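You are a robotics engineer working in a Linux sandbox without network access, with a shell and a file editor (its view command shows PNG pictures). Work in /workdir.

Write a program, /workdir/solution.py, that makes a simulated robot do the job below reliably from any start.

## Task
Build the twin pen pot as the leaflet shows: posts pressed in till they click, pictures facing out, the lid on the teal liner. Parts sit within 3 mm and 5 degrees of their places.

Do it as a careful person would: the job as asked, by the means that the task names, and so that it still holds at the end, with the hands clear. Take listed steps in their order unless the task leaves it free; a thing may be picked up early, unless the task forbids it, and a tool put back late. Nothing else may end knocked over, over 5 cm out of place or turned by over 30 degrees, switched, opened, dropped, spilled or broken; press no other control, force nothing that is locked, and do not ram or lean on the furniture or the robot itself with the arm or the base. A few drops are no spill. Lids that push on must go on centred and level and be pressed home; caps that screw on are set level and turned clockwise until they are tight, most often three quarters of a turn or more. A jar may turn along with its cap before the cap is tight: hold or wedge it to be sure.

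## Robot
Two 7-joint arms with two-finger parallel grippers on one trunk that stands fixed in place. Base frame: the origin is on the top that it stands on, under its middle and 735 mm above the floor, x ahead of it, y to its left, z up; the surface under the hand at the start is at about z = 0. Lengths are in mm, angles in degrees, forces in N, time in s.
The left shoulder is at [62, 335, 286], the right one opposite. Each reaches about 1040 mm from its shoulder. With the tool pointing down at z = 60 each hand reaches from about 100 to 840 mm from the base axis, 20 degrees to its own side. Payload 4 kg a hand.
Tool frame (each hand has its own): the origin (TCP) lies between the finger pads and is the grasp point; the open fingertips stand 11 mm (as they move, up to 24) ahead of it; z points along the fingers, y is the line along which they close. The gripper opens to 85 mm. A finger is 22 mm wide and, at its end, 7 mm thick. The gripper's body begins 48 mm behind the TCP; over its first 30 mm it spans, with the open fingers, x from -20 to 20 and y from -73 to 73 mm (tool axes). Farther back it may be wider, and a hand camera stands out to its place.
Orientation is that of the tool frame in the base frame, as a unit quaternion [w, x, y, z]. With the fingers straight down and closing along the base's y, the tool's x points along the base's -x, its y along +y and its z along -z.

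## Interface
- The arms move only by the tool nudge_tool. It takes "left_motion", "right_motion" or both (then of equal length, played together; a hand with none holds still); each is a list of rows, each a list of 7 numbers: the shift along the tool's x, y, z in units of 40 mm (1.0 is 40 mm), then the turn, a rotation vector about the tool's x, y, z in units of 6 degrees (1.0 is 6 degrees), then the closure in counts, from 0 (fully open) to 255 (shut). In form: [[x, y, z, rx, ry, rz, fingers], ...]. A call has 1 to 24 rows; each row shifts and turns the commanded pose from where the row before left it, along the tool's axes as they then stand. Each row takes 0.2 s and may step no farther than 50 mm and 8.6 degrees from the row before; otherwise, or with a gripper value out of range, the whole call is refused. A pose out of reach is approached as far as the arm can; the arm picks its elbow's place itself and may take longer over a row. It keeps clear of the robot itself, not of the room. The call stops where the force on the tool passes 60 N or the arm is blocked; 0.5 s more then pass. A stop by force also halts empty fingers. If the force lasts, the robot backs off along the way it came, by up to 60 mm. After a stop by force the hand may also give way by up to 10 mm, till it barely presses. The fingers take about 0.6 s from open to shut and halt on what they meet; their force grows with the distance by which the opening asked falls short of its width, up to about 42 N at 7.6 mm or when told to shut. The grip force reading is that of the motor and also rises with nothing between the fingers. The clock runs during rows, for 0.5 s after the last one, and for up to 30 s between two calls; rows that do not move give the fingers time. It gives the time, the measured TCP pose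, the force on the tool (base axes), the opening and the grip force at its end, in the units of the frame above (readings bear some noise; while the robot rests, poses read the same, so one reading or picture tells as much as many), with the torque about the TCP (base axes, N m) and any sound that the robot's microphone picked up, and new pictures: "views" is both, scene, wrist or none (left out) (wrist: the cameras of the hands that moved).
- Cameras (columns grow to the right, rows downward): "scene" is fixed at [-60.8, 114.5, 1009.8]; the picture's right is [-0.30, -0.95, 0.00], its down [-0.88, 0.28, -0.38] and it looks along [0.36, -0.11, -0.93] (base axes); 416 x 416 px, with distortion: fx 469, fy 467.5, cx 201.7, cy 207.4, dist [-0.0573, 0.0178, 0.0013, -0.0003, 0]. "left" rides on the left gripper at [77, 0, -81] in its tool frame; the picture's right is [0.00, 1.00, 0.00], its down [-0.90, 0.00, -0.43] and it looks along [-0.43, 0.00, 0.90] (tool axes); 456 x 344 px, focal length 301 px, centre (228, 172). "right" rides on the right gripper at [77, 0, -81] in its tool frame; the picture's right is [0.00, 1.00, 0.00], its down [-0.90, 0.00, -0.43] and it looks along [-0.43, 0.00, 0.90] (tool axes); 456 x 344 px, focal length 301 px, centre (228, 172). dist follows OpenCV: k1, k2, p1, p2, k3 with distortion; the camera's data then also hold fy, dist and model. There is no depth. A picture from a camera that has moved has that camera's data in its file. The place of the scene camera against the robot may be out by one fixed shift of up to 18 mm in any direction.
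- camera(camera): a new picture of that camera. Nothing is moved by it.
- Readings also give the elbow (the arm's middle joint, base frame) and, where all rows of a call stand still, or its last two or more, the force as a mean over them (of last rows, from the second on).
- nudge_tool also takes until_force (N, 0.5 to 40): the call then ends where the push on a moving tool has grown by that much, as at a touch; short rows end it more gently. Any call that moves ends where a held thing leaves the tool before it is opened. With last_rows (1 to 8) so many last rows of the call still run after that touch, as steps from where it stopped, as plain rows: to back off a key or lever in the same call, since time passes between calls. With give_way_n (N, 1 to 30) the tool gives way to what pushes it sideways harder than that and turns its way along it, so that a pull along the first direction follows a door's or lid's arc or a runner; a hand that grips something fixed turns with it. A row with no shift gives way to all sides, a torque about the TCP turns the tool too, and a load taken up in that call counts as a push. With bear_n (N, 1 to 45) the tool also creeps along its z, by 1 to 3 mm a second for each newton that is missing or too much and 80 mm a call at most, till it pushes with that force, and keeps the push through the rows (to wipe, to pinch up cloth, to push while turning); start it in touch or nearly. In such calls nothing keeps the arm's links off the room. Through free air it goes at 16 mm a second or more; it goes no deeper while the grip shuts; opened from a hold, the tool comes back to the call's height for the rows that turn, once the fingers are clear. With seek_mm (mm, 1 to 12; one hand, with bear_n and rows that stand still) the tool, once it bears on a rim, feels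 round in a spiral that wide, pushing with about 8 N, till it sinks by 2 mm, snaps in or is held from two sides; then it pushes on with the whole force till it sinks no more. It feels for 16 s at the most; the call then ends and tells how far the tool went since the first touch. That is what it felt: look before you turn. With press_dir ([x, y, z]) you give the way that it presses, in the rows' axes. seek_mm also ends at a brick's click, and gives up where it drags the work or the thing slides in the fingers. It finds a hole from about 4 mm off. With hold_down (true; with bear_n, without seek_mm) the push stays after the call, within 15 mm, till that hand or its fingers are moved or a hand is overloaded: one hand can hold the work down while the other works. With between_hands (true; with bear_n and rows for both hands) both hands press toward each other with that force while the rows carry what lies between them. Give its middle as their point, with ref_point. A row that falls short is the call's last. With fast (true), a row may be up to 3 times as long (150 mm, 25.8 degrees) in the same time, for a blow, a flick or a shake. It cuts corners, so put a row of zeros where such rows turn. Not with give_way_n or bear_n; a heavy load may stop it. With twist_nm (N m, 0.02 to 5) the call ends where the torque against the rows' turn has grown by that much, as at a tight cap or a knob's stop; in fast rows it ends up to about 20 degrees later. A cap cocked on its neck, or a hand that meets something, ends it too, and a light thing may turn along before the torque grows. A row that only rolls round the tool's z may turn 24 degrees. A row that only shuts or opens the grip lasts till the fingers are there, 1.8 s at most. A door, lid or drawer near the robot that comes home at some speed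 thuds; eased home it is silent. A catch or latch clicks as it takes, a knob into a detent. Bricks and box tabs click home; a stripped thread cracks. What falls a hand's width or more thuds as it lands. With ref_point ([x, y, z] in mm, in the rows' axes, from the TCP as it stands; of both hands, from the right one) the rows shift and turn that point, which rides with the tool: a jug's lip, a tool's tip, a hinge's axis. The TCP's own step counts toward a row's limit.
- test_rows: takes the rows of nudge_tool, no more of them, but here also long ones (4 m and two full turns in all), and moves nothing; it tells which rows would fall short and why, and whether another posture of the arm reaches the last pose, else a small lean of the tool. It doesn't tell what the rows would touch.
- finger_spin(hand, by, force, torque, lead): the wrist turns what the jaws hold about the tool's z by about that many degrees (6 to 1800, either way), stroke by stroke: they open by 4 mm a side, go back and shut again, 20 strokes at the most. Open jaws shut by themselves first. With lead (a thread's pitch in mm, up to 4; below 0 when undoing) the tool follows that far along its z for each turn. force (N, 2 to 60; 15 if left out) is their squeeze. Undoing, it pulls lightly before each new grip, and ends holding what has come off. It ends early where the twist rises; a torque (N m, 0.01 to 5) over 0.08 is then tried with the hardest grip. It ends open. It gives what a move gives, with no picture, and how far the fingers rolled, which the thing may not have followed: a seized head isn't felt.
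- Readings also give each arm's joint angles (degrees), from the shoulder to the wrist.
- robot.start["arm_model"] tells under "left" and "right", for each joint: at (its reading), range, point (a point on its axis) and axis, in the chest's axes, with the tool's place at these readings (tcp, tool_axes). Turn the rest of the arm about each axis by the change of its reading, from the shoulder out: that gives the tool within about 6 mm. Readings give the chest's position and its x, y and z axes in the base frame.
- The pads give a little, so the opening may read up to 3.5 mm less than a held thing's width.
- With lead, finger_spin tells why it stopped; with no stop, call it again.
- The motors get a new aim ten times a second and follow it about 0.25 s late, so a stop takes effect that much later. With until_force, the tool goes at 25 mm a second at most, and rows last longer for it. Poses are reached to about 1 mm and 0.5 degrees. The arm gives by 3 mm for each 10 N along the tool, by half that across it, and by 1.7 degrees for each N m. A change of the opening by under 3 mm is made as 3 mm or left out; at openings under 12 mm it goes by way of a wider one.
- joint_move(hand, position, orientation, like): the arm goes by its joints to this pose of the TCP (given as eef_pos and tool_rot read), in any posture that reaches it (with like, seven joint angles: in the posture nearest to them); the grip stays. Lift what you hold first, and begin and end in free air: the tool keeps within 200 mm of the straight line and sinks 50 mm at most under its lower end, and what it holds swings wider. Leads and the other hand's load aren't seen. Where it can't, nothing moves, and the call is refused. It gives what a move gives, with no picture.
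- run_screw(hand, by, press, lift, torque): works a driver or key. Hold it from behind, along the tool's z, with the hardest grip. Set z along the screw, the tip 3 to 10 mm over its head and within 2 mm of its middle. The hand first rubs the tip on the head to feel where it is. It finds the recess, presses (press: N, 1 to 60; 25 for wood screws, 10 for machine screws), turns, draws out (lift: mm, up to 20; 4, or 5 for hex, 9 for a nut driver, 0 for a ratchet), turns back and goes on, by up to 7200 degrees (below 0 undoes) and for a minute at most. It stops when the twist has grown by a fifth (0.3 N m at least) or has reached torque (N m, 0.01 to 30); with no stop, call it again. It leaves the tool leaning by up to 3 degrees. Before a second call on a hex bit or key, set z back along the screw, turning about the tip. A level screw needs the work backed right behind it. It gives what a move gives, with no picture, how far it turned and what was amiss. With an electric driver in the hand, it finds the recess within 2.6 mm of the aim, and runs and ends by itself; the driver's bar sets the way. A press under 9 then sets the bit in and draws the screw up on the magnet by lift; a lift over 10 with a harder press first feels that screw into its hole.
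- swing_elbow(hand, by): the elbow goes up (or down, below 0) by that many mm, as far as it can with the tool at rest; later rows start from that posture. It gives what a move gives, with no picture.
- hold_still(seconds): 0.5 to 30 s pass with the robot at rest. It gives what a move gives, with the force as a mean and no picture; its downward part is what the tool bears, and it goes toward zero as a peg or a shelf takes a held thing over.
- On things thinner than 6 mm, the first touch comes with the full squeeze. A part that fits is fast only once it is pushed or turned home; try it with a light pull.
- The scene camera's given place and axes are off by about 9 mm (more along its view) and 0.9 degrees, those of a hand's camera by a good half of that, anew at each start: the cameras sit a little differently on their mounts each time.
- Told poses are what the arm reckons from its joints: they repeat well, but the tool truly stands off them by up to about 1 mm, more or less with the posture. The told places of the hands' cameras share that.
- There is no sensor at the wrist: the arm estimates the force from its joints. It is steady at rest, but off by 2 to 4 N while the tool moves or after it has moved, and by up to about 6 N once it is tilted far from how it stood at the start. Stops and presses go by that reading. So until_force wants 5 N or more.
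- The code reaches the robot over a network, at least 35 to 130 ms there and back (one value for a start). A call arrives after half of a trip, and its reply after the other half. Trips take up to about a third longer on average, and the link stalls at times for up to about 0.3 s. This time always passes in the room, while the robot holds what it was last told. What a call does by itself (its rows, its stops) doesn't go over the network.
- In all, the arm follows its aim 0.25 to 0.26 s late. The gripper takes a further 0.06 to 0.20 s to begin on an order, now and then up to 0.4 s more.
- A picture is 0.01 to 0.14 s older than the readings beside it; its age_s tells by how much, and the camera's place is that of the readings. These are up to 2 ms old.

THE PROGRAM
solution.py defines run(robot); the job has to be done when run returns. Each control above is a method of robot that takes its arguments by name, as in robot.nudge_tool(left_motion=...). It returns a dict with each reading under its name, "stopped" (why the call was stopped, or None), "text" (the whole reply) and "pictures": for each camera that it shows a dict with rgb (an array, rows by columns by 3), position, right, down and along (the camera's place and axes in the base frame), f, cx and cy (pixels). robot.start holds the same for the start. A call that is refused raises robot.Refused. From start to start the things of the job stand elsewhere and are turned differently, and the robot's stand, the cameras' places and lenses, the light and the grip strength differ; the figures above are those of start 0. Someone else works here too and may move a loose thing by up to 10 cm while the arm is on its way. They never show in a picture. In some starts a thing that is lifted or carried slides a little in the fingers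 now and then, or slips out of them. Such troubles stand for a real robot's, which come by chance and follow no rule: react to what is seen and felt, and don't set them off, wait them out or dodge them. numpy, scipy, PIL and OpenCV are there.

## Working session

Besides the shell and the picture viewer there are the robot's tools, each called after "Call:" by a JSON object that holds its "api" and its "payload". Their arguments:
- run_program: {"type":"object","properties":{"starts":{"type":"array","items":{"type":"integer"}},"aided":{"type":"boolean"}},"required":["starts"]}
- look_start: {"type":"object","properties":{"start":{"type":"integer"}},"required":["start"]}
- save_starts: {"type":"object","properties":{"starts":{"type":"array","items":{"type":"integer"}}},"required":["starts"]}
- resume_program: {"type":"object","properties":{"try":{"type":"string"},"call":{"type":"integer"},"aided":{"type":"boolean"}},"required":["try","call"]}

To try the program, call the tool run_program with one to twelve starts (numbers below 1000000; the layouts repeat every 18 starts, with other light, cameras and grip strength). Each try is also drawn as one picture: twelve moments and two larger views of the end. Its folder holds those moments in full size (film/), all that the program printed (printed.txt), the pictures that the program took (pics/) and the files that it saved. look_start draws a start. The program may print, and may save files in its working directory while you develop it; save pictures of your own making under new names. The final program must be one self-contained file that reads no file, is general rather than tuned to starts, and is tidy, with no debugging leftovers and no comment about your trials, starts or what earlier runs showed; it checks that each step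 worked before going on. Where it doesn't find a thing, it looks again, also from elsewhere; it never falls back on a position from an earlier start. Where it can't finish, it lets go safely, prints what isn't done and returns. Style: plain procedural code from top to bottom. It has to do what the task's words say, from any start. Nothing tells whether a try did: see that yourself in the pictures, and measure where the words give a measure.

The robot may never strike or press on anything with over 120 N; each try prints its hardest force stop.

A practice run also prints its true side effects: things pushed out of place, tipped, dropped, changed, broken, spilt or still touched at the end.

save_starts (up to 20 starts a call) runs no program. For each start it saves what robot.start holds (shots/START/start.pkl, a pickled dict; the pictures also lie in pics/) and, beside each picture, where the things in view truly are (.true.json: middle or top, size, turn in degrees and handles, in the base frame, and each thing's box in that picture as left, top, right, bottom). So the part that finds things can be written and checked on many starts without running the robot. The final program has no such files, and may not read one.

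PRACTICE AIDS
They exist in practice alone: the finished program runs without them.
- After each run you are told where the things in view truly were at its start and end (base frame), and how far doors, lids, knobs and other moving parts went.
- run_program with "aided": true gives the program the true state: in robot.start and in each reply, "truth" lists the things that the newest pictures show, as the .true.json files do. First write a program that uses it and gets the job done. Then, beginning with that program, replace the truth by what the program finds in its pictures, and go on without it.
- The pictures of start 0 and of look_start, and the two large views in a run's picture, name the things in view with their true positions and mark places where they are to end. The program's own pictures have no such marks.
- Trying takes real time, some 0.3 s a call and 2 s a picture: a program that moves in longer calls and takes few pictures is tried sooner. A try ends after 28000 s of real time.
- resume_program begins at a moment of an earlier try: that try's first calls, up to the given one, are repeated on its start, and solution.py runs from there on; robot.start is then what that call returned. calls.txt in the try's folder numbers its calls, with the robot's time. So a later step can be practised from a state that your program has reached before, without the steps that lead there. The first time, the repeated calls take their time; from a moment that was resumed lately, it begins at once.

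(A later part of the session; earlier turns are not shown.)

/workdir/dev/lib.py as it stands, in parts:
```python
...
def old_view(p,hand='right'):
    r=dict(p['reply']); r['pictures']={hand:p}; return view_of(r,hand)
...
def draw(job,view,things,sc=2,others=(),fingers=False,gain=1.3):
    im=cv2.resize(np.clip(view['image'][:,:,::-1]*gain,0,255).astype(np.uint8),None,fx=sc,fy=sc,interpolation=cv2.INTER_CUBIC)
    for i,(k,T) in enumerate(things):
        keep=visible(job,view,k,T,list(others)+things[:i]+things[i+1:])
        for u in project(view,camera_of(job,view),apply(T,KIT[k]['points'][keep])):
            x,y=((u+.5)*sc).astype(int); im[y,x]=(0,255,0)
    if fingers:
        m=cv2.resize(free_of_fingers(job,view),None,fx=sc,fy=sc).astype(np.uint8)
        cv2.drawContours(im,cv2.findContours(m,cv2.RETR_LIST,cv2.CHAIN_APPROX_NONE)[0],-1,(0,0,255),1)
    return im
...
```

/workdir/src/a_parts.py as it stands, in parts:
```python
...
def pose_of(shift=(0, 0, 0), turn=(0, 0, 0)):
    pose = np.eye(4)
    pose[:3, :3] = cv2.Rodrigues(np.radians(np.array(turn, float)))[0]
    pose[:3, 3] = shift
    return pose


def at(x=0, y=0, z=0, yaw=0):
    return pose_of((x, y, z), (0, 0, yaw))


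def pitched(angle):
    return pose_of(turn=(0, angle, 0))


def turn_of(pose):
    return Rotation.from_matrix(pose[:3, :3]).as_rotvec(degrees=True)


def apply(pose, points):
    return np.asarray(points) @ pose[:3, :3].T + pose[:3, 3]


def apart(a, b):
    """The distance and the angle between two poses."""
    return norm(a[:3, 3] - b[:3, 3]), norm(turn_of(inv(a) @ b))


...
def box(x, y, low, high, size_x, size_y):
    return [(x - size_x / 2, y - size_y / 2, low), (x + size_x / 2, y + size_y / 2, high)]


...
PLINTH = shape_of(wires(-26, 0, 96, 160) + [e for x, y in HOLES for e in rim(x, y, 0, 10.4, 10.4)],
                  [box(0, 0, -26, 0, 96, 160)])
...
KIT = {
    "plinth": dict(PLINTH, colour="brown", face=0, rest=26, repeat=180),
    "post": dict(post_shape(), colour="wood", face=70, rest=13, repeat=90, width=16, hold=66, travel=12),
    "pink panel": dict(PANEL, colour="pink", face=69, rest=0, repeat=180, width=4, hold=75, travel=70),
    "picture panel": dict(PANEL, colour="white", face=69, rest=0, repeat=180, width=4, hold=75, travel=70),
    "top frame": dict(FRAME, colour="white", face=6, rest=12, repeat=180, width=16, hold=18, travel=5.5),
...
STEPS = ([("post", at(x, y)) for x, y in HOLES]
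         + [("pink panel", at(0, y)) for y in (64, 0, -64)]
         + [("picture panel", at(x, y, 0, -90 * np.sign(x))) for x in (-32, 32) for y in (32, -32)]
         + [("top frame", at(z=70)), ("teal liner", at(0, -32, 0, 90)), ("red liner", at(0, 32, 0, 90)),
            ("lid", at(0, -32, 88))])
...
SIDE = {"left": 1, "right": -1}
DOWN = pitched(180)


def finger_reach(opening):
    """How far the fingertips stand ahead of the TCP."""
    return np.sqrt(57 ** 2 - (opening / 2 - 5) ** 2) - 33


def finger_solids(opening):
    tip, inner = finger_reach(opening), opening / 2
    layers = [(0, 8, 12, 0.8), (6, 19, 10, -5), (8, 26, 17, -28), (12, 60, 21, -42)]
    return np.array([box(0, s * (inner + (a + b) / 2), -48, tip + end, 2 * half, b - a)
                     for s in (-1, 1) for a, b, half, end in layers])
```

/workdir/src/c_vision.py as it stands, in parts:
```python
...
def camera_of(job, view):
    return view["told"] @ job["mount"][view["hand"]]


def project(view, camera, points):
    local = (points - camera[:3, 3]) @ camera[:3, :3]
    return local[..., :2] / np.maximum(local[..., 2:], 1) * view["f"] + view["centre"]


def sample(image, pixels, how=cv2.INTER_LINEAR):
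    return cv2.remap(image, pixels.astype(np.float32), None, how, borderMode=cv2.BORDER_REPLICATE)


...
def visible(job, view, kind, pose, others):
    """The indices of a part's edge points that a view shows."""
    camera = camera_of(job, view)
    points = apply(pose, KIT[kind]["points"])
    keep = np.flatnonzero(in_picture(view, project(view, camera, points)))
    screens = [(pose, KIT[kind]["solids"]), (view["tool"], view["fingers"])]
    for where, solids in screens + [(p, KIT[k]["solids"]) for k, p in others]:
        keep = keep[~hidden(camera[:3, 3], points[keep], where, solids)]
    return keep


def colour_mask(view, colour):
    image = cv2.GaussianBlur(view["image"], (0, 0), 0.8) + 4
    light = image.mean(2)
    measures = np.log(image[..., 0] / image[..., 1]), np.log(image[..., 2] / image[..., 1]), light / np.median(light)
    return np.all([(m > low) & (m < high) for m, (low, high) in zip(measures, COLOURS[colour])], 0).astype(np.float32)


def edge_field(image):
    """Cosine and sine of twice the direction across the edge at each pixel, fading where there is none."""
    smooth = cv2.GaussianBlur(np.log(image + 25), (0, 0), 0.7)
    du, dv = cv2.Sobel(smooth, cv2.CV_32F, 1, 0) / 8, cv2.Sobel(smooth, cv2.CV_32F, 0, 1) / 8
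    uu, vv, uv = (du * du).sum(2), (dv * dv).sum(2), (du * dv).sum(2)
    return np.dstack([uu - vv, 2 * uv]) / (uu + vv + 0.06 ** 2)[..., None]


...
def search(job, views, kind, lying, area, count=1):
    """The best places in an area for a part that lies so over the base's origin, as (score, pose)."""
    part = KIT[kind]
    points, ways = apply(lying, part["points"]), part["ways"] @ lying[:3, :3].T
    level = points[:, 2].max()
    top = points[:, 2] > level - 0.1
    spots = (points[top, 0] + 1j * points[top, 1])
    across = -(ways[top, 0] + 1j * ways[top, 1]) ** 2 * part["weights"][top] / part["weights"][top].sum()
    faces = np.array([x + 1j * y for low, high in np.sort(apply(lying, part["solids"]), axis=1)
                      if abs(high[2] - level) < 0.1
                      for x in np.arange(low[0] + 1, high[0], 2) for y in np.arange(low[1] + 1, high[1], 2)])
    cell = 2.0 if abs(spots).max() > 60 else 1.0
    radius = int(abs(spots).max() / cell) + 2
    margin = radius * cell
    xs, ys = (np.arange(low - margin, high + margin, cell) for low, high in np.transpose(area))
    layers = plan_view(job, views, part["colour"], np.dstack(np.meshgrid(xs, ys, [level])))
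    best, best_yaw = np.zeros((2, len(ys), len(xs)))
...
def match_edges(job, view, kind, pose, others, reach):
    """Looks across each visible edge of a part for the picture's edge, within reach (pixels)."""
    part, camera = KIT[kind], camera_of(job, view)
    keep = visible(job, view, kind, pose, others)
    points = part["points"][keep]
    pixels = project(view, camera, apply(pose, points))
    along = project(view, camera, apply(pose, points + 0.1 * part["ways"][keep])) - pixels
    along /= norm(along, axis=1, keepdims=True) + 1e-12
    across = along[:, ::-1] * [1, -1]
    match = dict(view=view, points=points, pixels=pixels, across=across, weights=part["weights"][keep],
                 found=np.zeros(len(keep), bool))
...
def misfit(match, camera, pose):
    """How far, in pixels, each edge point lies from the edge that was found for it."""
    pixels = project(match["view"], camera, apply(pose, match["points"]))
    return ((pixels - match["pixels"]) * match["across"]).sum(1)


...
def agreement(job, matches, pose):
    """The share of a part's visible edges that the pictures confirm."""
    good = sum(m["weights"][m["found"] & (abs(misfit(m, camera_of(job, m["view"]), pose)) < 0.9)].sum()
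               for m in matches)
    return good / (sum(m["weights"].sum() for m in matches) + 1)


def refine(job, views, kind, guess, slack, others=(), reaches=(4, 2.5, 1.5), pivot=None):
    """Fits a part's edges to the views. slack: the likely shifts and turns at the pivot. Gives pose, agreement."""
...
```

View /workdir/pics/a.png

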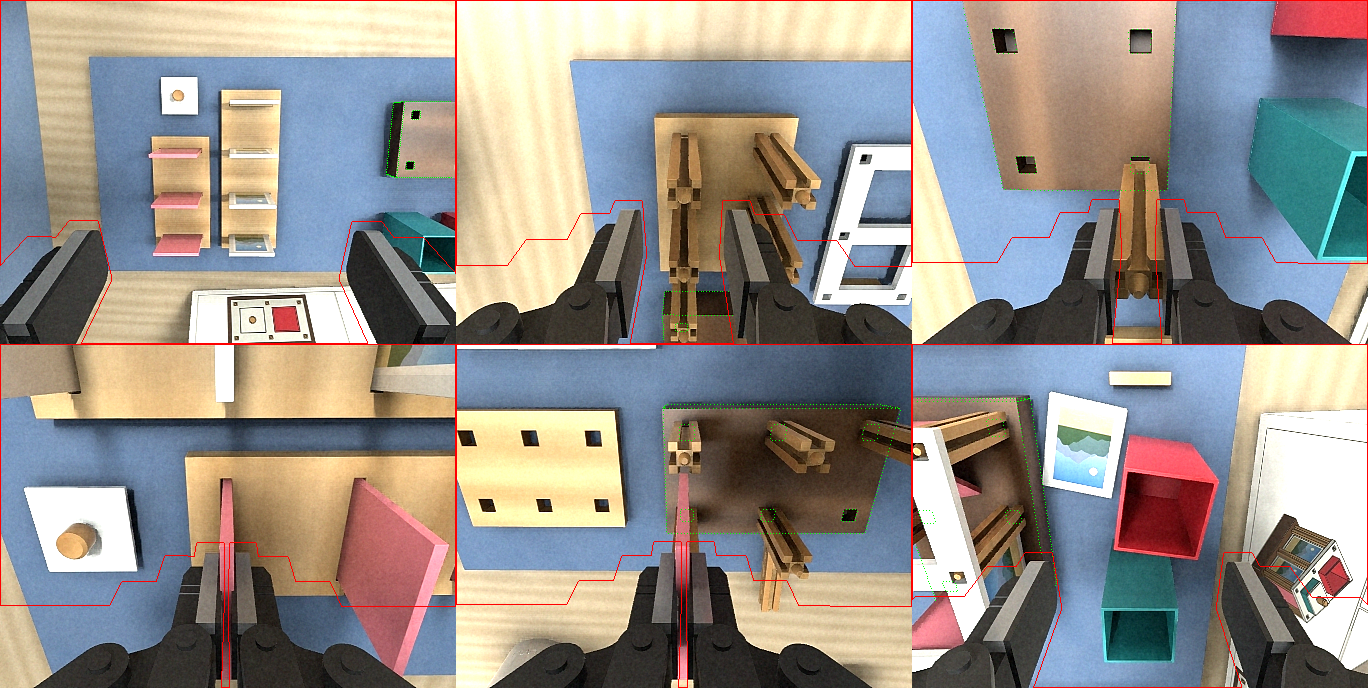

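```bash
cd /workdir; sed -i 's/layers = \[(0, 8, 12, 0.8).*/layers = [(0, 7.5, 11, 0), (6, 16, 8, -7), (8, 24, 14, -34), (12, 50, 20, -52)]/' src/a_parts.py
cat > src/d_hand.py <<'EOF'

def likely_slides(job, view, kind, grasp, count):
    """The grasps near the given one whose edges across the fingers lie best on the picture's."""
    part = KIT[kind]
    keep = visible(job, view, kind, view["tool"] @ grasp, ())
    ways = part["ways"][keep] @ grasp[:3, :3].T
    keep = keep[abs(ways[:, 1]) > 0.7]
    keep = keep[::len(keep) // 60 + 1]
    if not len(keep):
        return []
    points = apply(at(z=-PAD) @ grasp, part["points"][keep])
    camera = inv(view["tool"]) @ camera_of(job, view)
    field = -edge_field(view["image"])[..., 0] * cv2.dilate(colour_mask(view, part["colour"]), np.ones((7, 7))).clip(0.5)
    shifts, tilts = np.arange(-14, 14.1, 0.7), np.arange(-30, 30.1, 1.0)
    offsets = np.stack(np.meshgrid(shifts, [0], shifts + PAD), -1).reshape(-1, 1, 3)
    score = np.array([sample(field, project(view, camera, apply(pitched(tilt), points) + offsets))
                      @ part["weights"][keep] for tilt in tilts])
    slides = []
    for _ in range(count):
        i, j = np.unravel_index(score.argmax(), score.shape)
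        slides.append(at(*offsets[j, 0]) @ pitched(tilts[i]) @ at(z=-PAD) @ grasp)
        score[np.ix_(abs(tilts - tilts[i]) < 4, norm(offsets[:, 0] - offsets[j], axis=1) < 3)] = -np.inf
    return slides


def grasp_seen(job, view, kind, grasp):
    """The pose of the held part in the tool's frame, and how well the picture confirms it."""
    tool = view["tool"]
    spin = 5 if kind == "lid" else 0.5

    def fitted(guess, slack):
        pose, share = refine(job, [view], kind, tool @ guess, slack, (), (3, 2, 1.5), tool @ at(z=PAD))
        return inv(tool) @ pose, share

    steady = fitted(grasp, [0.4, 0.3, 0.15, 0.3, 0.1, spin])
    slid = max((fitted(guess, [2, 0.3, 2, 0.3, 2, spin]) for guess in [grasp] + likely_slides(job, view, kind, grasp, 5)),
               key=lambda fit: fit[1])
    return steady, slid

EOF
echo "PAD = 10" >> src/a_parts.py
cat > dev/t2.py <<'EOF'
exec(open('dev/lib.py').read())
L=pickle.load(open('runs/008_start0/log.pkl','rb')); job=dict(mount=dict(right=pickle.load(open('dev/D0.pkl','rb'))))
V=[old_view(p) for p in L]
rng=np.random.default_rng(1)
for i,kind in [(16,'post'),(21,'post'),(31,'post'),(41,'post'),(44,'pink panel'),(46,'pink panel'),(51,'pink panel'),(56,'pink panel'),(59,'picture panel'),(61,'picture panel'),(66,'picture panel'),(71,'picture panel'),(76,'picture panel'),(80,'top frame'),(81,'top frame')]:
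    h={'post':66,'top frame':15}.get(kind,69)+.5
    G=inv(at(z=h)@DOWN)
    t=time.time(); a,b=grasp_seen(job,V[i],kind,G)
    G2=at(rng.uniform(-4,4),0,rng.uniform(-4,4))@pitched(rng.uniform(-8,8))@G
    c,d=grasp_seen(job,V[i],kind,G2)
    f=lambda s:(lambda E:'(%.2f %.2f %.2f p%.1f r%.1f) %.2f'%(*E[:3,3],turn_of(E)[1],turn_of(E)[0],s[1]))(inv(G)@s[0])
    print(i,kind[:6],f(a),f(b),'|',f(c),f(d),'%.1fs'%(time.time()-t))
cv2.imwrite('pics/a.png',np.hstack([draw(job,V[i],[(k,V[i]['tool']@grasp_seen(job,V[i],k,inv(at(z=h)@DOWN))[1][0])],4,gain=1.8)[440:,800:1010] for i,k,h in [(16,'post',66.5),(46,'pink panel',69.5),(51,'pink panel',69.5),(61,'picture panel',69.5),(76,'picture panel',69.5)]]))
EOF
python3 dev/t2.py
```

```text
16 post (-0.47 0.20 0.09 p0.1 r-0.1) 0.57 (-0.15 0.23 -1.82 p0.0 r-0.1) 0.87 | (6.54 0.17 -3.24 p-5.6 r-0.0) 0.48 (-0.15 0.23 -1.84 p0.0 r-0.1) 0.87 0.8s
21 post (0.68 0.48 0.11 p0.1 r0.3) 0.31 (7.30 0.28 16.38 p-14.1 r-0.3) 0.44 | (-2.40 0.81 1.45 p-1.3 r0.4) 0.25 (6.91 0.47 16.92 p-14.7 r0.5) 0.49 0.9s
31 post (-0.43 0.18 -0.13 p0.1 r-0.0) 0.72 (1.22 0.21 -1.50 p-0.1 r0.2) 0.76 | (-2.11 0.28 0.69 p0.8 r0.1) 0.63 (1.04 0.10 -1.12 p-0.3 r-0.1) 0.78 0.8s
41 post (0.13 0.06 -0.23 p-0.2 r-0.0) 0.59 (1.23 0.10 -2.37 p-0.2 r-0.1) 0.89 | (3.08 0.13 -1.78 p0.7 r0.0) 0.54 (1.13 0.08 -2.16 p-0.3 r-0.0) 0.88 0.8s
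44 pink p (0.45 -0.12 0.04 p0.0 r-0.3) 0.76 (5.17 -0.26 0.61 p-17.8 r-0.4) 0.87 | (5.10 -0.29 -2.15 p-3.1 r-0.3) 0.82 (4.71 -0.26 -1.20 p-3.0 r-0.4) 0.89 0.4s
46 pink p (-0.05 -0.42 0.06 p-0.0 r-0.2) 0.72 (2.07 -0.43 0.06 p-0.7 r-0.2) 0.91 | (1.47 -0.45 2.93 p-1.5 r-0.2) 0.88 (2.07 -0.43 0.06 p-0.7 r-0.2) 0.91 0.4s
51 pink p (0.01 0.07 -0.01 p0.1 r-0.1) 0.90 (-0.14 0.06 -0.08 p0.2 r-0.2) 0.90 | (-2.83 0.13 2.11 p4.0 r-0.1) 0.74 (-4.05 0.26 3.29 p4.2 r-0.0) 0.82 0.4s
56 pink p (0.57 0.07 0.15 p-0.1 r-0.1) 0.89 (2.59 0.01 -0.79 p-1.1 r-0.1) 0.93 | (-7.30 0.07 0.79 p7.7 r-0.1) 0.79 (1.62 0.05 -0.27 p-0.7 r-0.1) 0.97 0.4s
59 pictur (0.50 -0.04 0.13 p-0.0 r-0.3) 0.82 (5.70 0.00 3.43 p-4.8 r-0.3) 0.94 | (-4.35 0.32 -1.79 p0.7 r0.0) 0.55 (5.69 0.00 3.47 p-4.8 r-0.3) 0.95 0.4s
61 pictur (0.30 0.09 -0.03 p-0.0 r-0.1) 0.88 (0.93 0.08 -0.25 p-0.7 r-0.1) 0.96 | (-7.40 0.18 3.31 p7.6 r-0.1) 0.77 (0.92 0.08 -0.39 p-0.3 r-0.1) 0.95 0.4s
66 pictur (0.35 0.09 0.09 p-0.1 r-0.2) 0.95 (0.69 0.10 0.21 p-0.8 r-0.2) 0.96 | (-2.28 -0.27 3.11 p2.0 r-0.2) 0.68 (0.67 0.09 0.09 p-0.4 r-0.2) 0.96 0.4s
71 pictur (0.67 0.16 0.12 p-0.0 r-0.1) 0.82 (-2.78 0.28 2.07 p1.6 r-0.1) 0.89 | (-10.58 0.33 -0.55 p6.7 r0.1) 0.63 (-5.72 0.08 1.96 p12.6 r-0.2) 0.85 0.4s
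76 pictur (0.46 0.50 0.14 p-0.1 r-0.1) 0.85 (2.17 0.45 -0.68 p-0.7 r-0.2) 0.96 | (3.35 0.43 -0.29 p-0.6 r-0.2) 0.79 (2.17 0.45 -0.68 p-0.7 r-0.2) 0.96 0.4s
80 top fr (0.10 0.72 -0.45 p-0.1 r-0.6) 0.86 (0.64 0.75 -0.54 p-1.5 r-0.6) 0.83 | (1.74 0.56 -0.97 p5.6 r0.1) 0.37 (0.20 0.72 -0.47 p-0.4 r-0.5) 0.82 1.2s
81 top fr (-0.44 0.63 -0.14 p-0.0 r-0.5) 0.40 (3.03 -0.04 -3.43 p-14.3 r0.4) 0.57 | (-2.48 -0.01 1.91 p5.4 r0.4) 0.29 (0.01 -0.11 4.54 p-17.4 r0.5) 0.59 1.2s
```

View /workdir/pics/a.png

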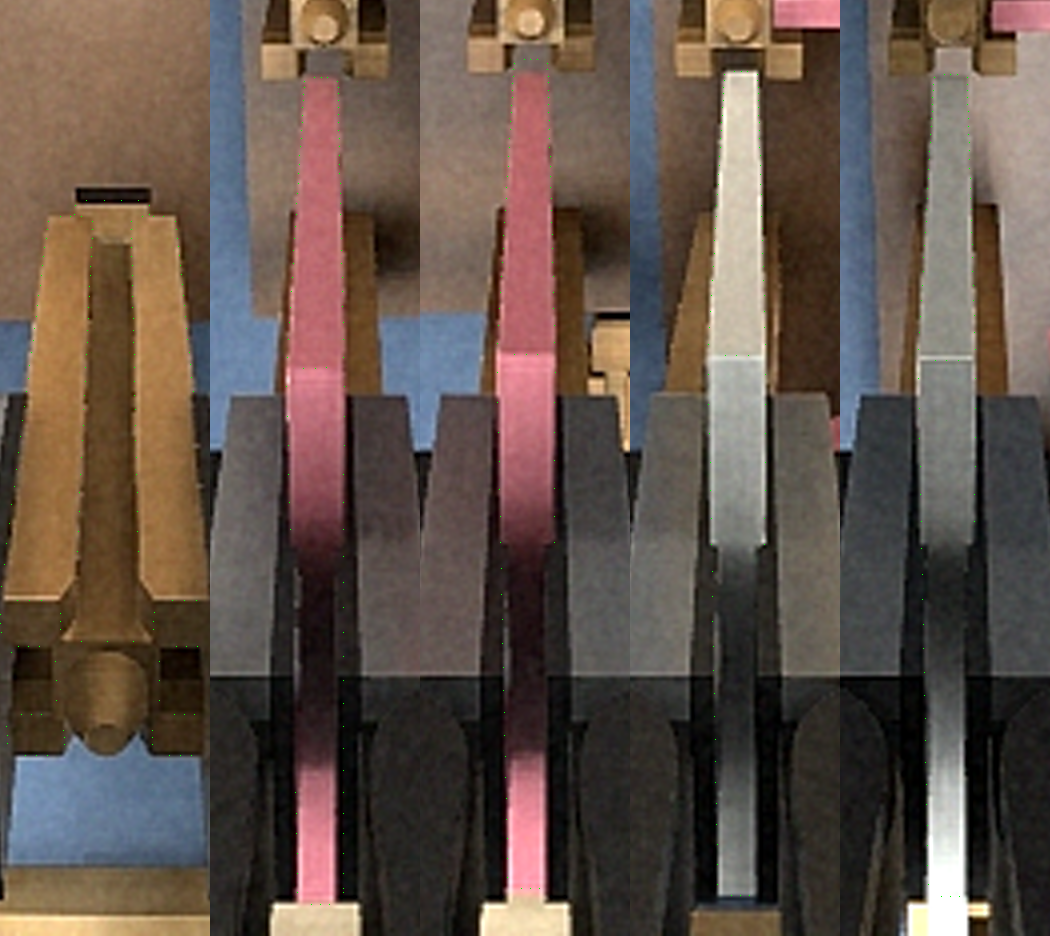

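```bash
cd /workdir; python3 - <<'EOF'
import re
s=open('src/c_vision.py').read()
s=s.replace('KIT[kind]["points"]','part["points"]').replace('KIT[kind]["solids"]','part["solids"]').replace('[(p, KIT[k]["solids"]) for k, p in others]','[(p, other["solids"]) for other, p in others]')
s=s.replace('    part = KIT[kind]\n','').replace('part, camera = KIT[kind], camera_of(job, view)','camera = camera_of(job, view)').replace(', kind,',', part,')
open('src/c_vision.py','w').write(s)
s=open('src/a_parts.py').read()
s=s.replace('\nPAD = 10\n','').replace('DOWN = pitched(180)\n','''DOWN = pitched(180)
PAD = 10        # the middle of the pads' hold, ahead of the TCP
WRIST = 310     # the wrist joint, behind the TCP
''')
open('src/a_parts.py','w').write(s)
s=open('dev/lib.py').read().replace("KIT[k]['points']","k['points']")
open('dev/lib.py','w').write(s)
EOF
cat > src/b_motion.py <<'EOF'

def tool_pose(reply, hand):
    w, x, y, z = reply[hand + "_tool_rot"]
    return pose_of(reply[hand + "_eef_pos"], Rotation.from_quat([x, y, z, w]).as_rotvec(degrees=True))


def tool_now(job, hand):
    return tool_pose(job["reply"], hand)


def opening_now(job, hand):
    return job["reply"][hand + "_gripper_width"]


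def wrist_of(job, hand, tool):
    """Where the wrist is from the shoulder, and that direction's bearing."""
    wrist = apply(tool, (0, 0, -WRIST)) - job["shoulder"][hand]
    return wrist, np.degrees(np.arctan2(wrist[1], wrist[0]))


def stance_of(job, hand, tool):
    """A tool pose as place, lean and yaw, with the yaw counted within the wrist's one turn."""
    axis = np.cross(tool[:3, 2], (0, 0, 1))
    lean = axis / (norm(axis) + 1e-12) * np.degrees(np.arctan2(norm(axis), -tool[2, 2]))
    upright = pose_of(turn=-lean) @ tool
    yaw = np.degrees(np.arctan2(-upright[1, 0], -upright[0, 0]))
    bearing = wrist_of(job, hand, tool)[1]
    return np.r_[tool[:3, 3], lean, bearing + (yaw - bearing) % 360]


def ease_of(job, hand, tool):
    """How far the arm is from its limits at a tool pose: below 0 out of reach, 1 at ease."""
    wrist, bearing = wrist_of(job, hand, tool)
    span = norm(wrist)
    twist = stance_of(job, hand, tool)[6] - bearing
    upper, fore = job["arm"]
    rise = np.arcsin(wrist[2] / span) + np.arccos(min((upper ** 2 + span ** 2 - fore ** 2) / (2 * upper * span), 1))
    elbow = apply(at(yaw=bearing), (upper * np.cos(rise), 0, upper * np.sin(rise)))
    bend = np.degrees(np.arccos(np.clip((wrist - elbow) @ tool[:3, 2] / fore, -1, 1)))
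    return min((span - 255) / 40, (705 - span) / 60, (165 - abs(twist - 180)) / 30, (113 - bend) / 15, 1)


# ---------------------------------------------------------------- moving

def line(job, hand, start, end, step):
    """The poses of the rows from one tool pose to another, with a soft start and end."""
    a, b = stance_of(job, hand, start), stance_of(job, hand, end)
    count = int(np.ceil(max(norm((b - a)[:3]) / step, (norm((b - a)[3:6]) + abs(b - a)[6]) / 8.2, 1)))
    stances = [a + (b - a) * t for t in np.r_[(np.arange(count) + 0.5) / count, 1]]
    return [pose_of(s[:3], s[3:6]) @ at(yaw=s[6]) @ DOWN for s in stances]


def drive(job, hand, path, views="none", **options):
    """Takes the tool through the poses, one a row. Tells whether it arrived."""
    steps = [inv(a) @ b for a, b in zip([job["aim"][hand]] + path, path)]
    rows = [np.r_[s[:3, 3] / 40, turn_of(s) / 6, job["closure"][hand]].tolist() for s in steps]
    stopped = None
    while rows and not stopped:
        batch, rows = rows[:24], rows[24:]
        reply = job["robot"].nudge_tool(**{hand + "_motion": batch}, views="none" if rows else views, **options)
        job["reply"], stopped = reply, reply["stopped"]
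        job["heard"] += [text for text in reply["text"].splitlines() if text.startswith("heard")]
    distance, angle = apart(path[-1], tool_now(job, hand))
    job["aim"][hand] = tool_now(job, hand) if stopped or distance > 6 or angle > 2 else path[-1]
    return not stopped and distance <= 6 and angle <= 2


def move(job, hand, goals, step=42, rest=0, **options):
    corners = [job["aim"][hand]] + goals
    path = [pose for a, b in zip(corners, goals) if max(apart(a, b)) > 0.01 for pose in line(job, hand, a, b, step)]
    return drive(job, hand, path + goals[-1:] * (rest if path else 1), **options)


def shake(goal):
    """A fading wobble about a pose, which frees the joints from sticking short of it."""
    return [at(*size * np.array([1, 0.8, 0.5])) @ goal for size in (1.2, -1, 0.8, -0.6, 0.4, -0.2, 0, 0)]


def grip(job, hand, opening):
    job["closure"][hand] = round(np.interp(opening, [0, 8.4, 25.2, 85], [255, 230, 180, 0]))
    drive(job, hand, [job["aim"][hand]])


def raised(tool, level):
    return at(z=max(level - tool[2, 3], 0)) @ tool


def over_top(job, hand, goal, below=25):
    """The corners of a way to a pose on which what hangs that far below the TCP clears everything."""
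    level = job["skyline"] + 22 + below
    return [raised(job["aim"][hand], level), raised(goal, level), goal]


def park_pose(hand):
    return at(360, 540 * SIDE[hand], 290, 90 * SIDE[hand]) @ DOWN


def unwind(job, hand):
    """Parks an arm at its own side, with its elbow straight up."""
    side, tool = SIDE[hand], park_pose(hand)
    bearing = wrist_of(job, hand, tool)[1]
    twist = stance_of(job, hand, tool)[6] - bearing - 180
    job["reply"] = job["robot"].joint_move(
        hand=hand, position=tool[:3, 3].tolist(), like=[-side * bearing, 12, 0, 95, 0, 73, -side * twist],
        orientation=np.roll(Rotation.from_matrix(tool[:3, :3]).as_quat(), 1).tolist())
    job["aim"][hand] = tool_now(job, hand)


def park(job, hand):
    """Takes a hand out of the way to its own side, turning it no more than it has to."""
    goal = job["aim"][hand].copy()
    goal[:3, 3] = park_pose(hand)[:3, 3]
    if apart(goal, job["aim"][hand])[0] > 20:
        bearing = wrist_of(job, hand, park_pose(hand))[1]
        yaw = np.clip(stance_of(job, hand, job["aim"][hand])[6], bearing + 40, bearing + 320)
        move(job, hand, over_top(job, hand, at(*goal[:3, 3], yaw) @ DOWN))


def other_hand(hand):
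    return "left" if hand == "right" else "right"


def look(job, hand, goals, settle=False):
    """Moves through the poses and takes a picture at rest at the last."""
    if settle:
        arrived = drive(job, hand, line(job, hand, job["aim"][hand], goals[-1], 5) + shake(goals[-1]), "wrist")
    else:
        arrived = move(job, hand, goals, rest=2, views="wrist")
    if not arrived:
        drive(job, hand, [job["aim"][hand]], "wrist")
    distance, angle = apart(job["aim"][hand], tool_now(job, hand))
    if settle or distance > 1.3 or angle > 0.35:
        job["aim"][hand] = tool_now(job, hand)
    return view_of(job["reply"], hand)


def aimed_at(job, hand, target, distance, yaw, lean):
    """The tool pose from which the hand's camera sees a point in the clear part of its picture."""
    tool = at(yaw=yaw) @ pitched(lean) @ DOWN
    return at(*(target - apply(tool @ job["eye"][hand], (0, -0.1 * distance, distance)))) @ tool

EOF
cat > src/d_hand.py <<'EOF'

def likely_slides(job, view, part, grasp, count):
    """The grasps near the given one whose edges across the fingers lie best on the picture's."""
    keep = visible(job, view, part, view["tool"] @ grasp, ())
    keep = keep[abs(part["ways"][keep] @ grasp[1, :3]) > 0.7]
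    keep = keep[::len(keep) // 60 + 1]
    if not len(keep):
        return []
    points = apply(at(z=-PAD) @ grasp, part["points"][keep])
    camera = inv(view["tool"]) @ camera_of(job, view)
    field = -edge_field(view["image"])[..., 0] * cv2.dilate(colour_mask(view, part["colour"]), np.ones((7, 7))).clip(0.5)
    shifts, tilts = np.arange(-14, 14.1, 0.7), np.arange(-30, 30.1, 1.0)
    offsets = np.stack(np.meshgrid(shifts, [0], shifts + PAD), -1).reshape(-1, 1, 3)
    score = np.array([sample(field, project(view, camera, apply(pitched(tilt), points) + offsets))
                      @ part["weights"][keep] for tilt in tilts])
    slides = []
    for _ in range(count):
        i, j = np.unravel_index(score.argmax(), score.shape)
        slides.append(at(*offsets[j, 0]) @ pitched(tilts[i]) @ at(z=-PAD) @ grasp)
        score[np.ix_(abs(tilts - tilts[i]) < 4, norm(offsets[:, 0] - offsets[j], axis=1) < 3)] = -np.inf
    return slides


def grasp_seen(job, view, part, grasp):
    """The pose of the held part in the tool's frame, as the hand's own picture shows it."""
    tool = view["tool"]

    def fitted(guess, slack):
        pose, share = refine(job, [view], part, tool @ guess, slack, (), (3, 2, 1.5), tool @ at(z=PAD))
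        return inv(tool) @ pose, share

    steady = fitted(grasp, [0.4, 0.3, 0.15, 0.3, 0.1, 1])
    slid = max((fitted(guess, [2, 0.3, 2, 0.3, 2, 2]) for guess in [grasp] + likely_slides(job, view, part, grasp, 5)),
               key=lambda fit: fit[1])
    return slid[0] if slid[1] > steady[1] + 0.35 else steady[0]

EOF
cat > src/e_world.py <<'EOF'

# ---------------------------------------------------------------- finding the things

WORK_AREA = np.array([(130, -440), (545, 440)])
STANDING = [3, 3, 0.4, 0.1, 0.1, 3]


def around(pose, reach):
    return pose[:2, 3] + [[-reach], [reach]]


def wide_views(job, hand, shift=0):
    """Pictures of a hand's half of the table."""
    side, middle = SIDE[hand], WORK_AREA[:, 0].mean() + shift
    park(job, other_hand(hand))
    goals = [aimed_at(job, hand, (middle + x, side * y, 0), 410, side * yaw, 14)
             for x, y, yaw in ((20, 270, 115), (-10, 190, 60), (10, 50, 80))]
    return [look(job, hand, over_top(job, hand, goal)) for goal in goals]


def fit_mount(job, hand, matches):
    """The camera's mount and the plinth's pose that explain the plinth's edges in all views."""
    def unpack(x):
        return pose_of(x[:3], x[3:6]), job["plinth"] @ at(*x[6:])

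    def errors(x):
        mount, plinth = unpack(x)
        return np.concatenate([x[:6] / [8, 8, 8, 1, 1, 1]] + [misfit(m, m["view"]["told"] @ mount, plinth)[m["found"]]
                                                              for m in matches])

    start = np.r_[job["mount"][hand][:3, 3], turn_of(job["mount"][hand]), np.zeros(4)]
    job["mount"][hand], job["plinth"] = unpack(least_squares(errors, start, loss="soft_l1", f_scale=0.3).x)


def calibrate(job, hand):
    """Finds how a hand's camera sits on its mount, from views of the plinth. Tells whether they agree."""
    plinth, views, matches = KIT["plinth"], [], []
    for yaw, distance, lean in ((45, 215, -10), (100, 300, 20), (170, 215, -12), (235, 230, 18)):
        goal = aimed_at(job, hand, job["plinth"][:3, 3], distance, SIDE[hand] * yaw, lean)
        view = look(job, hand, over_top(job, hand, raised(goal, job["skyline"] + 47)))
        guesses = [search(job, [view], plinth, at(z=job["plinth"][2, 3] + rise), around(job["plinth"], 20))[0]
                   for rise in (-16, -8, 0, 8, 16)]
        pose, share = refine(job, [view], plinth, max(guesses, key=lambda g: g[0])[1], [5, 5, 10, 1, 1, 3])
        if share < 0.45:
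            return False
        views.append(view)
        matches.append(match_edges(job, view, plinth, pose, (), 1.5))
    fit_mount(job, hand, matches)
    matches = [match_edges(job, view, plinth, job["plinth"], (), 1.5) for view in views]
    fit_mount(job, hand, matches)
    return min(agreement(job, [match], job["plinth"]) for match in matches) > 0.6


def get_bearings(job):
    """Finds the plinth and calibrates both cameras on it. Gives the wide views taken on the way."""
    all_views = []
    for hand in ("right", "left"):
        for shift in (0, 40, -40, 0):
            views = wide_views(job, hand, shift)
            guesses = [search(job, views, KIT["plinth"], at(z=level), WORK_AREA)[0] for level in (20, 35, 50)]
            score, job["plinth"] = max(guesses, key=lambda g: g[0])
            if score > 0.25 and calibrate(job, hand):
                break
        else:
            raise RuntimeError("the plinth can't be found")
        all_views += views
    job["mat"] = job["plinth"][2, 3] - KIT["plinth"]["rest"]
    return all_views


def take_stock(job, views, kinds):
    """Notes where the parts of these kinds stand that are still to be used."""
    for kind in kinds:
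        part = KIT[kind]
        wanted = [k for k, _ in STEPS[len(job["built"]):]].count(kind)
        found = search(job, views, part, at(z=job["mat"] + part["rest"]), WORK_AREA, wanted + 2)
        job["loose"][kind] = [pose for score, pose in found if score > 0.35 and not on_plinth(job, pose)][:wanted]


def on_plinth(job, pose):
    return (abs(apply(inv(job["plinth"]), pose[:3, 3])[:2]) < PLINTH["bounds"][1, :2]).all()


def pot_shape(job, kinds):
    """The pot as built so far, with the edges of its parts of these kinds."""
    parts = [("plinth", at())] + job["built"]
    shown = [(KIT[kind], place) for kind, place in parts if kind in kinds]
    return dict(points=np.vstack([apply(place, part["points"]) for part, place in shown]),
                ways=np.vstack([part["ways"] @ place[:3, :3].T for part, place in shown]),
                weights=np.concatenate([part["weights"] for part, _ in shown]),
                solids=np.vstack([np.sort(apply(place, KIT[kind]["solids"]), axis=1) for kind, place in parts]))


def loose_things(job, but=None):
    return [(KIT[kind], pose) for kind, poses in job["loose"].items() for pose in poses if pose is not but]


def track_pot(job, view, held=()):
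    """Updates the plinth's pose from a view. Tells whether the pot is seen about where it was."""
    pot = pot_shape(job, ("plinth", "post", "top frame"))
    pose, share = refine(job, [view], pot, job["plinth"], [2, 2, 0.7, 0.001, 0.001, 1.5], loose_things(job) + list(held))
    if share > 0.45:
        job["plinth"] = pose
    return share > 0.45

EOF
cat > src/f_job.py <<'EOF'

# ---------------------------------------------------------------- taking a part

def clearance(job, tool, opening, but):
    """How far the open hand stays from the pot and the loose things."""
    spread = np.array(list(itertools.product((0, 0.5, 1), repeat=3)))
    solids = np.vstack([finger_solids(opening), [box(77, 0, -105, -55, 50, 50)]])
    points = apply(tool, np.vstack([low + spread * (high - low) for low, high in solids]))
    gaps = []
    for part, pose in loose_things(job, but) + [(pot_shape(job, KIT), job["plinth"])]:
        local = apply(inv(pose), points)[:, None]
        gaps.append(np.maximum(part["solids"][:, 0] - local, local - part["solids"][:, 1]).max(2).min())
    return min(gaps)


def plan_grasp(job, kind, pose, place):
    """Chooses the hand, and which way round it takes the part and sets it in. Gives hand, pose, place."""
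    part = KIT[kind]
    holding = at(z=part["hold"]) @ DOWN
    high = job["skyline"] + 35 + part["hold"]
    options = []
    for hand, take, put in itertools.product(SIDE, *[range(0, 360, part["repeat"])] * 2):
        if (kind == "picture panel" and put != take) or ("liner" in kind and put % 180):
            continue
        source, seat = pose @ at(yaw=take), place @ at(yaw=put)
        tools = [source @ holding, job["plinth"] @ seat @ holding]
        ease = min(ease_of(job, hand, raised(tool, level)) for tool in tools for level in (0, high))
        room = min(clearance(job, tools[0], part["width"] + 14, pose) / 8, 1)
        stances = np.array([stance_of(job, hand, tool) for tool in [job["aim"][hand]] + tools])
        effort = abs(np.diff(stances[:, 6])).sum() / 500 + norm(stances[1, :3] - stances[0, :3]) / 1000
        if ease > 0:
            options.append((ease + 2 * room - effort, hand, source, seat))
    if not options:
        raise RuntimeError(f"the {kind} is out of reach")
    return max(options, key=lambda option: option[0])[1:]


def sight(job, view, kind, pose):
    """Looks for a standing part near where it was last seen. Gives its pose or None."""
    part = KIT[kind]
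    score, guess = search(job, [view], part, at(z=pose[2, 3]), around(pose, 8))[0]
    others = loose_things(job, pose) + [(pot_shape(job, KIT), job["plinth"])]
    found, share = refine(job, [view], part, guess, STANDING, others)
    if score < 0.2 or share < 0.55:
        return None
    return min((found @ at(yaw=yaw) for yaw in range(0, 360, part["repeat"])), key=lambda p: apart(p, pose)[1])


def shows_picture(job, view, pose):
    """Whether the face of a panel that a view shows is bluer at the sky's place than at its margin."""
    camera = camera_of(job, view)
    y = 2 * np.sign(apply(inv(pose), camera[:3, 3])[1])
    spots = [[(x, y, z) for x in range(-14, 15, 2)] for z in (54, 66)]
    colours = sample(view["image"], project(view, camera, apply(pose, spots))) + 4
    sky, margin = np.median(np.log(colours[..., 2] / colours[..., 0]), axis=1)
    return sky - margin > 0.15


def picture_forward(job, pose, place):
    """Looks at one face of a picture panel. Gives its pose with the picture on its +y face, or None."""
    hand, source, _ = plan_grasp(job, "picture panel", pose, place)
    toward = -1 if pose[0, 1] > 0 else 1
    park(job, other_hand(hand))
    goal = at(*pose[:3, 1] * 75 * toward) @ source @ at(x=10, z=135) @ DOWN
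    view = look(job, hand, over_top(job, hand, goal))
    found = sight(job, view, "picture panel", pose)
    if found is None or shows_picture(job, view, found) == (toward > 0):
        return found
    return found @ at(yaw=180)


def holds(job, hand, part):
    return job["closure"][hand] == 255 and -2 < opening_now(job, hand) - part["width"] < 2.5


def take(job, kind, place):
    """Grips the next loose part of a kind. Gives the load, or None if the part wasn't there to take."""
    part, stock = KIT[kind], job["loose"][kind]
    opening = part["width"] + 14
    if kind == "picture panel":
        stock[0] = picture_forward(job, stock[0], place)
    hover = None
    for _ in range(4):
        if stock[0] is None:
            stock.clear()
            return None
        hand, source, seat = plan_grasp(job, kind, stock[0], place)
        tool = source @ at(z=part["hold"]) @ DOWN
        last, hover = hover, raised(at(z=45) @ tool, job["skyline"] + 47)
        if last is not None and max(apart(job["aim"][hand], hover)) < 6:
            break
        park(job, other_hand(hand))
        job["closure"][hand] = closure_for(opening)
        stock[0] = sight(job, look(job, hand, over_top(job, hand, hover)), kind, stock[0])
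    stock.pop(0)
    entry = at(z=part["bounds"][1, 2] - part["hold"] + finger_reach(opening) + 6) @ tool
    if move(job, hand, [entry], 20) and move(job, hand, [tool], 5, until_force=7):
        grip(job, hand, 0)
        if holds(job, hand, part):
            x, _, z = apply(inv(tool_now(job, hand)), tool[:3, 3])
            grasp = at(x, 0, z) @ pitched(turn_of(inv(tool_now(job, hand)) @ tool)[1]) @ inv(tool) @ source
            return dict(hand=hand, kind=kind, part=part, place=seat, grasp=grasp)
        grip(job, hand, opening)
    move(job, hand, [hover], 15)
    stock.clear()
    return None


# ---------------------------------------------------------------- setting a part in

HOVER = 3
SUPPORTS = {"post": ["plinth"], "pink panel": ["post"], "picture panel": ["post"], "top frame": ["plinth", "post"],
            "teal liner": ["top frame"], "red liner": ["top frame"], "lid": ["teal liner"]}


def measure(job, load, view):
    """Finds the held part and its seat in a view, and so the tool's pose with the part home."""
    load["grasp"] = grasp_seen(job, view, load["part"], load["grasp"])
    held = [(load["part"], view["tool"] @ load["grasp"])]
    if not track_pot(job, view, held):
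        return False
    support = refine(job, [view], pot_shape(job, SUPPORTS[load["kind"]]), job["plinth"],
                     [0.7, 0.7, 0.05, 0.001, 0.001, 1], loose_things(job) + held, (3, 1.5))[0]
    load["home"] = support @ load["place"] @ inv(load["grasp"])
    return True


def carry(job, load):
    """Lifts the part out and brings it high over its seat. Tells whether it is still held."""
    hand, part = load["hand"], load["part"]
    below = part["hold"] - part["bounds"][0, 2]
    if move(job, hand, [at(z=16) @ job["aim"][hand]], 6):
        view = look(job, hand, over_top(job, hand, job["plinth"] @ load["place"] @ inv(load["grasp"]), max(below, 50))[:2])
    if not holds(job, hand, part):
        return False
    if not measure(job, load, view):
        raise RuntimeError("the pot can't be found")
    return True


def short_of_home(job, load):
    return tool_now(job, load["hand"])[2, 3] - load["home"][2, 3]


def line_up(job, load):
    """Brings the part just over the mouth of its seat, until a picture shows it there."""
    hand = load["hand"]
    lift = at(z=load["part"]["travel"] + HOVER)
    if short_of_home(job, load) > lift[2, 3] + 10:
        move(job, hand, [raised(load["home"], job["aim"][hand][2, 3] - 5), at(z=3) @ lift @ load["home"]], 20)
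    for _ in range(4):
        view = look(job, hand, [lift @ load["home"]], settle=True)
        if not holds(job, hand, load["part"]) or not measure(job, load, view):
            return False
        distance, angle = apart(view["tool"], lift @ load["home"])
        if distance < 1 and angle < 1:
            break
    return True


def lower_in(job, load, offset):
    """Lowers the part into its seat with a slight circling. Tells how far short of home it stopped."""
    travel, home = load["part"]["travel"], load["home"]
    aside = apply(home @ load["grasp"], (*offset, 0)) - apply(home @ load["grasp"], (0, 0, 0))
    heights = travel + np.array([2.5, 1.8, 1.2, 0.7, 0.3, -0.1, -0.5, -0.9, -1.4, -2, -3])
    path = [at(*aside) @ at(0.4 * np.cos(2.2 * k), 0.4 * np.sin(2.2 * k), z) @ home for k, z in enumerate(heights)]
    rest = np.r_[np.linspace(heights[-1], 2, int(travel / 4.5) + 1)[1:], np.arange(1, -3.1, -1)]
    drive(job, load["hand"], path + [at(z=z) @ at(*aside) @ home for z in rest], until_force=6)
    return short_of_home(job, load)


def press(job, hand, force):
    """Pushes straight down until the force has grown by about that much, and eases off again."""
    move(job, hand, [at(z=-3 - 0.36 * force) @ job["aim"][hand]], 1.2, until_force=min(force, 40))
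    move(job, hand, [raised(job["aim"][hand], tool_now(job, hand)[2, 3])], 6)


def clicked(job):
    return any("snap" in text or "click" in text for text in job["heard"])


def insert(job, load):
    """Sets the held part into its seat. Tells whether it went in."""
    hand, part = load["hand"], load["part"]
    for offset in [(0, 0), (0, 0), (0.5, 0), (-0.5, 0), (0, 0.5), (0, -0.5), (1, 0), (-1, 0), (1.6, 0), (-1.6, 0)]:
        if not line_up(job, load):
            return False
        if lower_in(job, load, offset) < min(part["travel"] / 2, 4):
            return True
        move(job, hand, [raised(job["aim"][hand], load["home"][2, 3] + part["travel"] + HOVER)], 8)
    raise RuntimeError(f"the {load['kind']} won't go in")


def fit_part(job, kind, place):
    part = KIT[kind]
    load = take(job, kind, place) if job["loose"][kind] else None
    if load is None:
        raise RuntimeError(f"the {kind} wasn't taken")
    hand = load["hand"]
    job["heard"] = []
    if not carry(job, load) or not insert(job, load):
        raise RuntimeError(f"the {kind} was lost")
    press(job, hand, 26 if kind == "post" else 8)
    short = short_of_home(job, load)
    grip(job, hand, part["width"] + 12)
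    view = look(job, hand, [at(z=35) @ job["aim"][hand], at(z=70) @ job["aim"][hand]])
    job["built"].append((kind, place))
    track_pot(job, view)
    job["skyline"] = max(job["skyline"], apply(job["plinth"] @ place, part["bounds"])[1, 2])
    if short > 1.5 or kind == "post" and not clicked(job):
        print("NOT HOME", kind, short)


def build(job):
    for hand in SIDE:
        unwind(job, hand)
    take_stock(job, get_bearings(job), dict(STEPS))
    for kind, place in STEPS:
        fit_part(job, kind, place)


def run(robot):
    start = robot.start
    joints = {hand: np.array(start["arm_model"][hand]["point"]) + start["chest position"] for hand in SIDE}
    job = dict(robot=robot, reply=start, heard=[], built=[], loose={}, skyline=100,
               shoulder={hand: joints[hand][1] for hand in SIDE},
               arm=norm(np.diff(joints["left"][[1, 3, 5]], axis=0), axis=1),
               aim={hand: tool_pose(start, hand) for hand in SIDE},
               closure={hand: 0 for hand in SIDE},
               eye={hand: inv(tool_pose(start, hand)) @ view_of(start, hand)["told"] for hand in SIDE},
               mount={hand: at() for hand in SIDE})
    try:
        build(job)
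    except (RuntimeError, robot.Refused) as trouble:
        print("Not done:", trouble)
        return
    for hand in SIDE:
        park(job, hand)
EOF
python3 - <<'EOF'
s=open('/workdir/src/b_motion.py').read()
s=s.replace('''def grip(job, hand, opening):
    job["closure"][hand] = round(np.interp(opening, [0, 8.4, 25.2, 85], [255, 230, 180, 0]))
''','''def closure_for(opening):
    return round(np.interp(opening, [0, 8.4, 25.2, 85], [255, 230, 180, 0]))


def grip(job, hand, opening):
    job["closure"][hand] = closure_for(opening)
''')
open('/workdir/src/b_motion.py','w').write(s)
EOF
cat > dev/wrap.py <<'EOF'


# ======== practice wrapper ========
import pickle as _pk, types as _ty, time as _tm, traceback as _tb, copy as _cp
_LOG = []; _J = {}; _CALLS = []
def _fmt(v):
    if isinstance(v, np.ndarray) and v.shape == (4, 4):
        return '[' + ' '.join('%.2f' % x for x in v[:3, 3]) + '|' + ' '.join('%.1f' % x for x in Rotation.from_matrix(v[:3, :3]).as_euler('xyz', degrees=True)) + ']'
    if isinstance(v, (float, np.floating)): return '%.2f' % v
    if isinstance(v, dict):
        if 'grasp' in v and 'kind' in v: return '<%s %s G%s%s>' % (v['kind'], v['hand'], _fmt(DOWN @ v['grasp']), ' home' + _fmt(v['home']) if 'home' in v else '')
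        if 'image' in v: return 'v%s' % v.get('n')
        return v.get('colour', '') if 'points' in v else ''
    if isinstance(v, (list, tuple)): return '(' + ','.join(_fmt(x) for x in v[:8]) + ')'
    return str(v)
def _state():
    j = _J['job']
    return _cp.deepcopy({k: v for k, v in j.items() if k not in ('robot', 'reply', 'views')})
def _trace(name, nargs, depth=[0]):
    f = globals().get(name)
    if f is None: return
    def g(*a, **k):
        if a and isinstance(a[0], dict) and 'mount' in a[0]: _J['job'] = a[0]
        if name == 'fit_part': print('== call', len(_LOG), 't', a[0]['reply']['time'], a[1], _fmt(a[2]))
        if name in ('fit_part', 'measure', 'sight', 'in_place'):
            _CALLS.append((name, len(_LOG), _state(), [x['n'] if isinstance(x, dict) and 'image' in x else {q: w for q, w in x.items() if q not in ('part', 'view')} if isinstance(x, dict) else x for x in a[1:]]))
        depth[0] += 1
        try: r = f(*a, **k)
        finally: depth[0] -= 1
        if name == 'refine' and _J.get('quiet'): return r
        print(' ' * depth[0] + '#%d' % len(_LOG), name, *[_fmt(x) for x in a[1:1 + nargs]], '->', _fmt(r), flush=True)
        return r
    globals()[name] = g
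for _n, _k in dict(fit_part=1, calibrate=1, search=0, refine=2, plan_grasp=0, take=1, measure=2, lower_in=0, press=2, shows_picture=1, sight=2, short_of_home=0, carry=0, insert=0, in_place=2, recover=1, hand_over=1, find_pot=0, press_post=0, side_check=1, find_fallen=1, pick_up=0, slid=0, stand_back=0).items(): _trace(_n, _k)
_view_of = view_of
def view_of(reply, hand): return dict(_view_of(reply, hand), n=len(_LOG))
_run = run
def run(robot):
    rec = _ty.SimpleNamespace(start=robot.start, Refused=robot.Refused)
    def wrap(name):
        def call(**k):
            r = getattr(robot, name)(**k); _LOG.append((name, k, r))
            extra = [l[:90] for l in r['text'].split('\n') if not l.startswith(('left', 'right', 'chest', 'time', 'truth', 'pictures'))]
            h = 'left' if 'left_motion' in k or k.get('hand') == 'left' else 'right'
            if extra and 'time' in r: print('      !', len(_LOG), r['time'], h, r[h + '_eef_pos'], 'F', r[h + '_contact_force'], 'w', r[h + '_gripper_width'], extra)
            return r
        return call
    for n in ('nudge_tool', 'camera', 'joint_move', 'test_rows', 'hold_still', 'swing_elbow'): setattr(rec, n, wrap(n))
    t0 = _tm.time()
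    try:
        globals().get('_custom', _run)(rec)
        if len(_J['job']['built']) < 17:
            rec.hold_still(seconds=1); rec.camera(camera='scene'); rec.camera(camera='left'); rec.camera(camera='right')
    except Exception: _tb.print_exc()
    _pk.dump(dict(start=robot.start, log=_LOG, calls=_CALLS, job=_state()), open('log.pkl', 'wb'))
    print('\n' * 3 + ' ' * 2500)
    print('END built', len(_J['job']['built']), 'real %.0f s cpu %.0f' % (_tm.time() - t0, _tm.process_time()), {h: _fmt(m) for h, m in _J['job']['mount'].items()})
EOF
cat > mk.sh <<'EOF'
#!/bin/bash
# mk.sh [final | extra.py]
cd /workdir; cat src/*.py > solution.py
if [ "$1" != final ]; then cat dev/wrap.py $1 >> solution.py; fi
python3 -c "import runpy; runpy.run_path('solution.py')" && wc -l solution.py
EOF
chmod +x mk.sh; ./mk.sh
```

```text
932 solution.py
```

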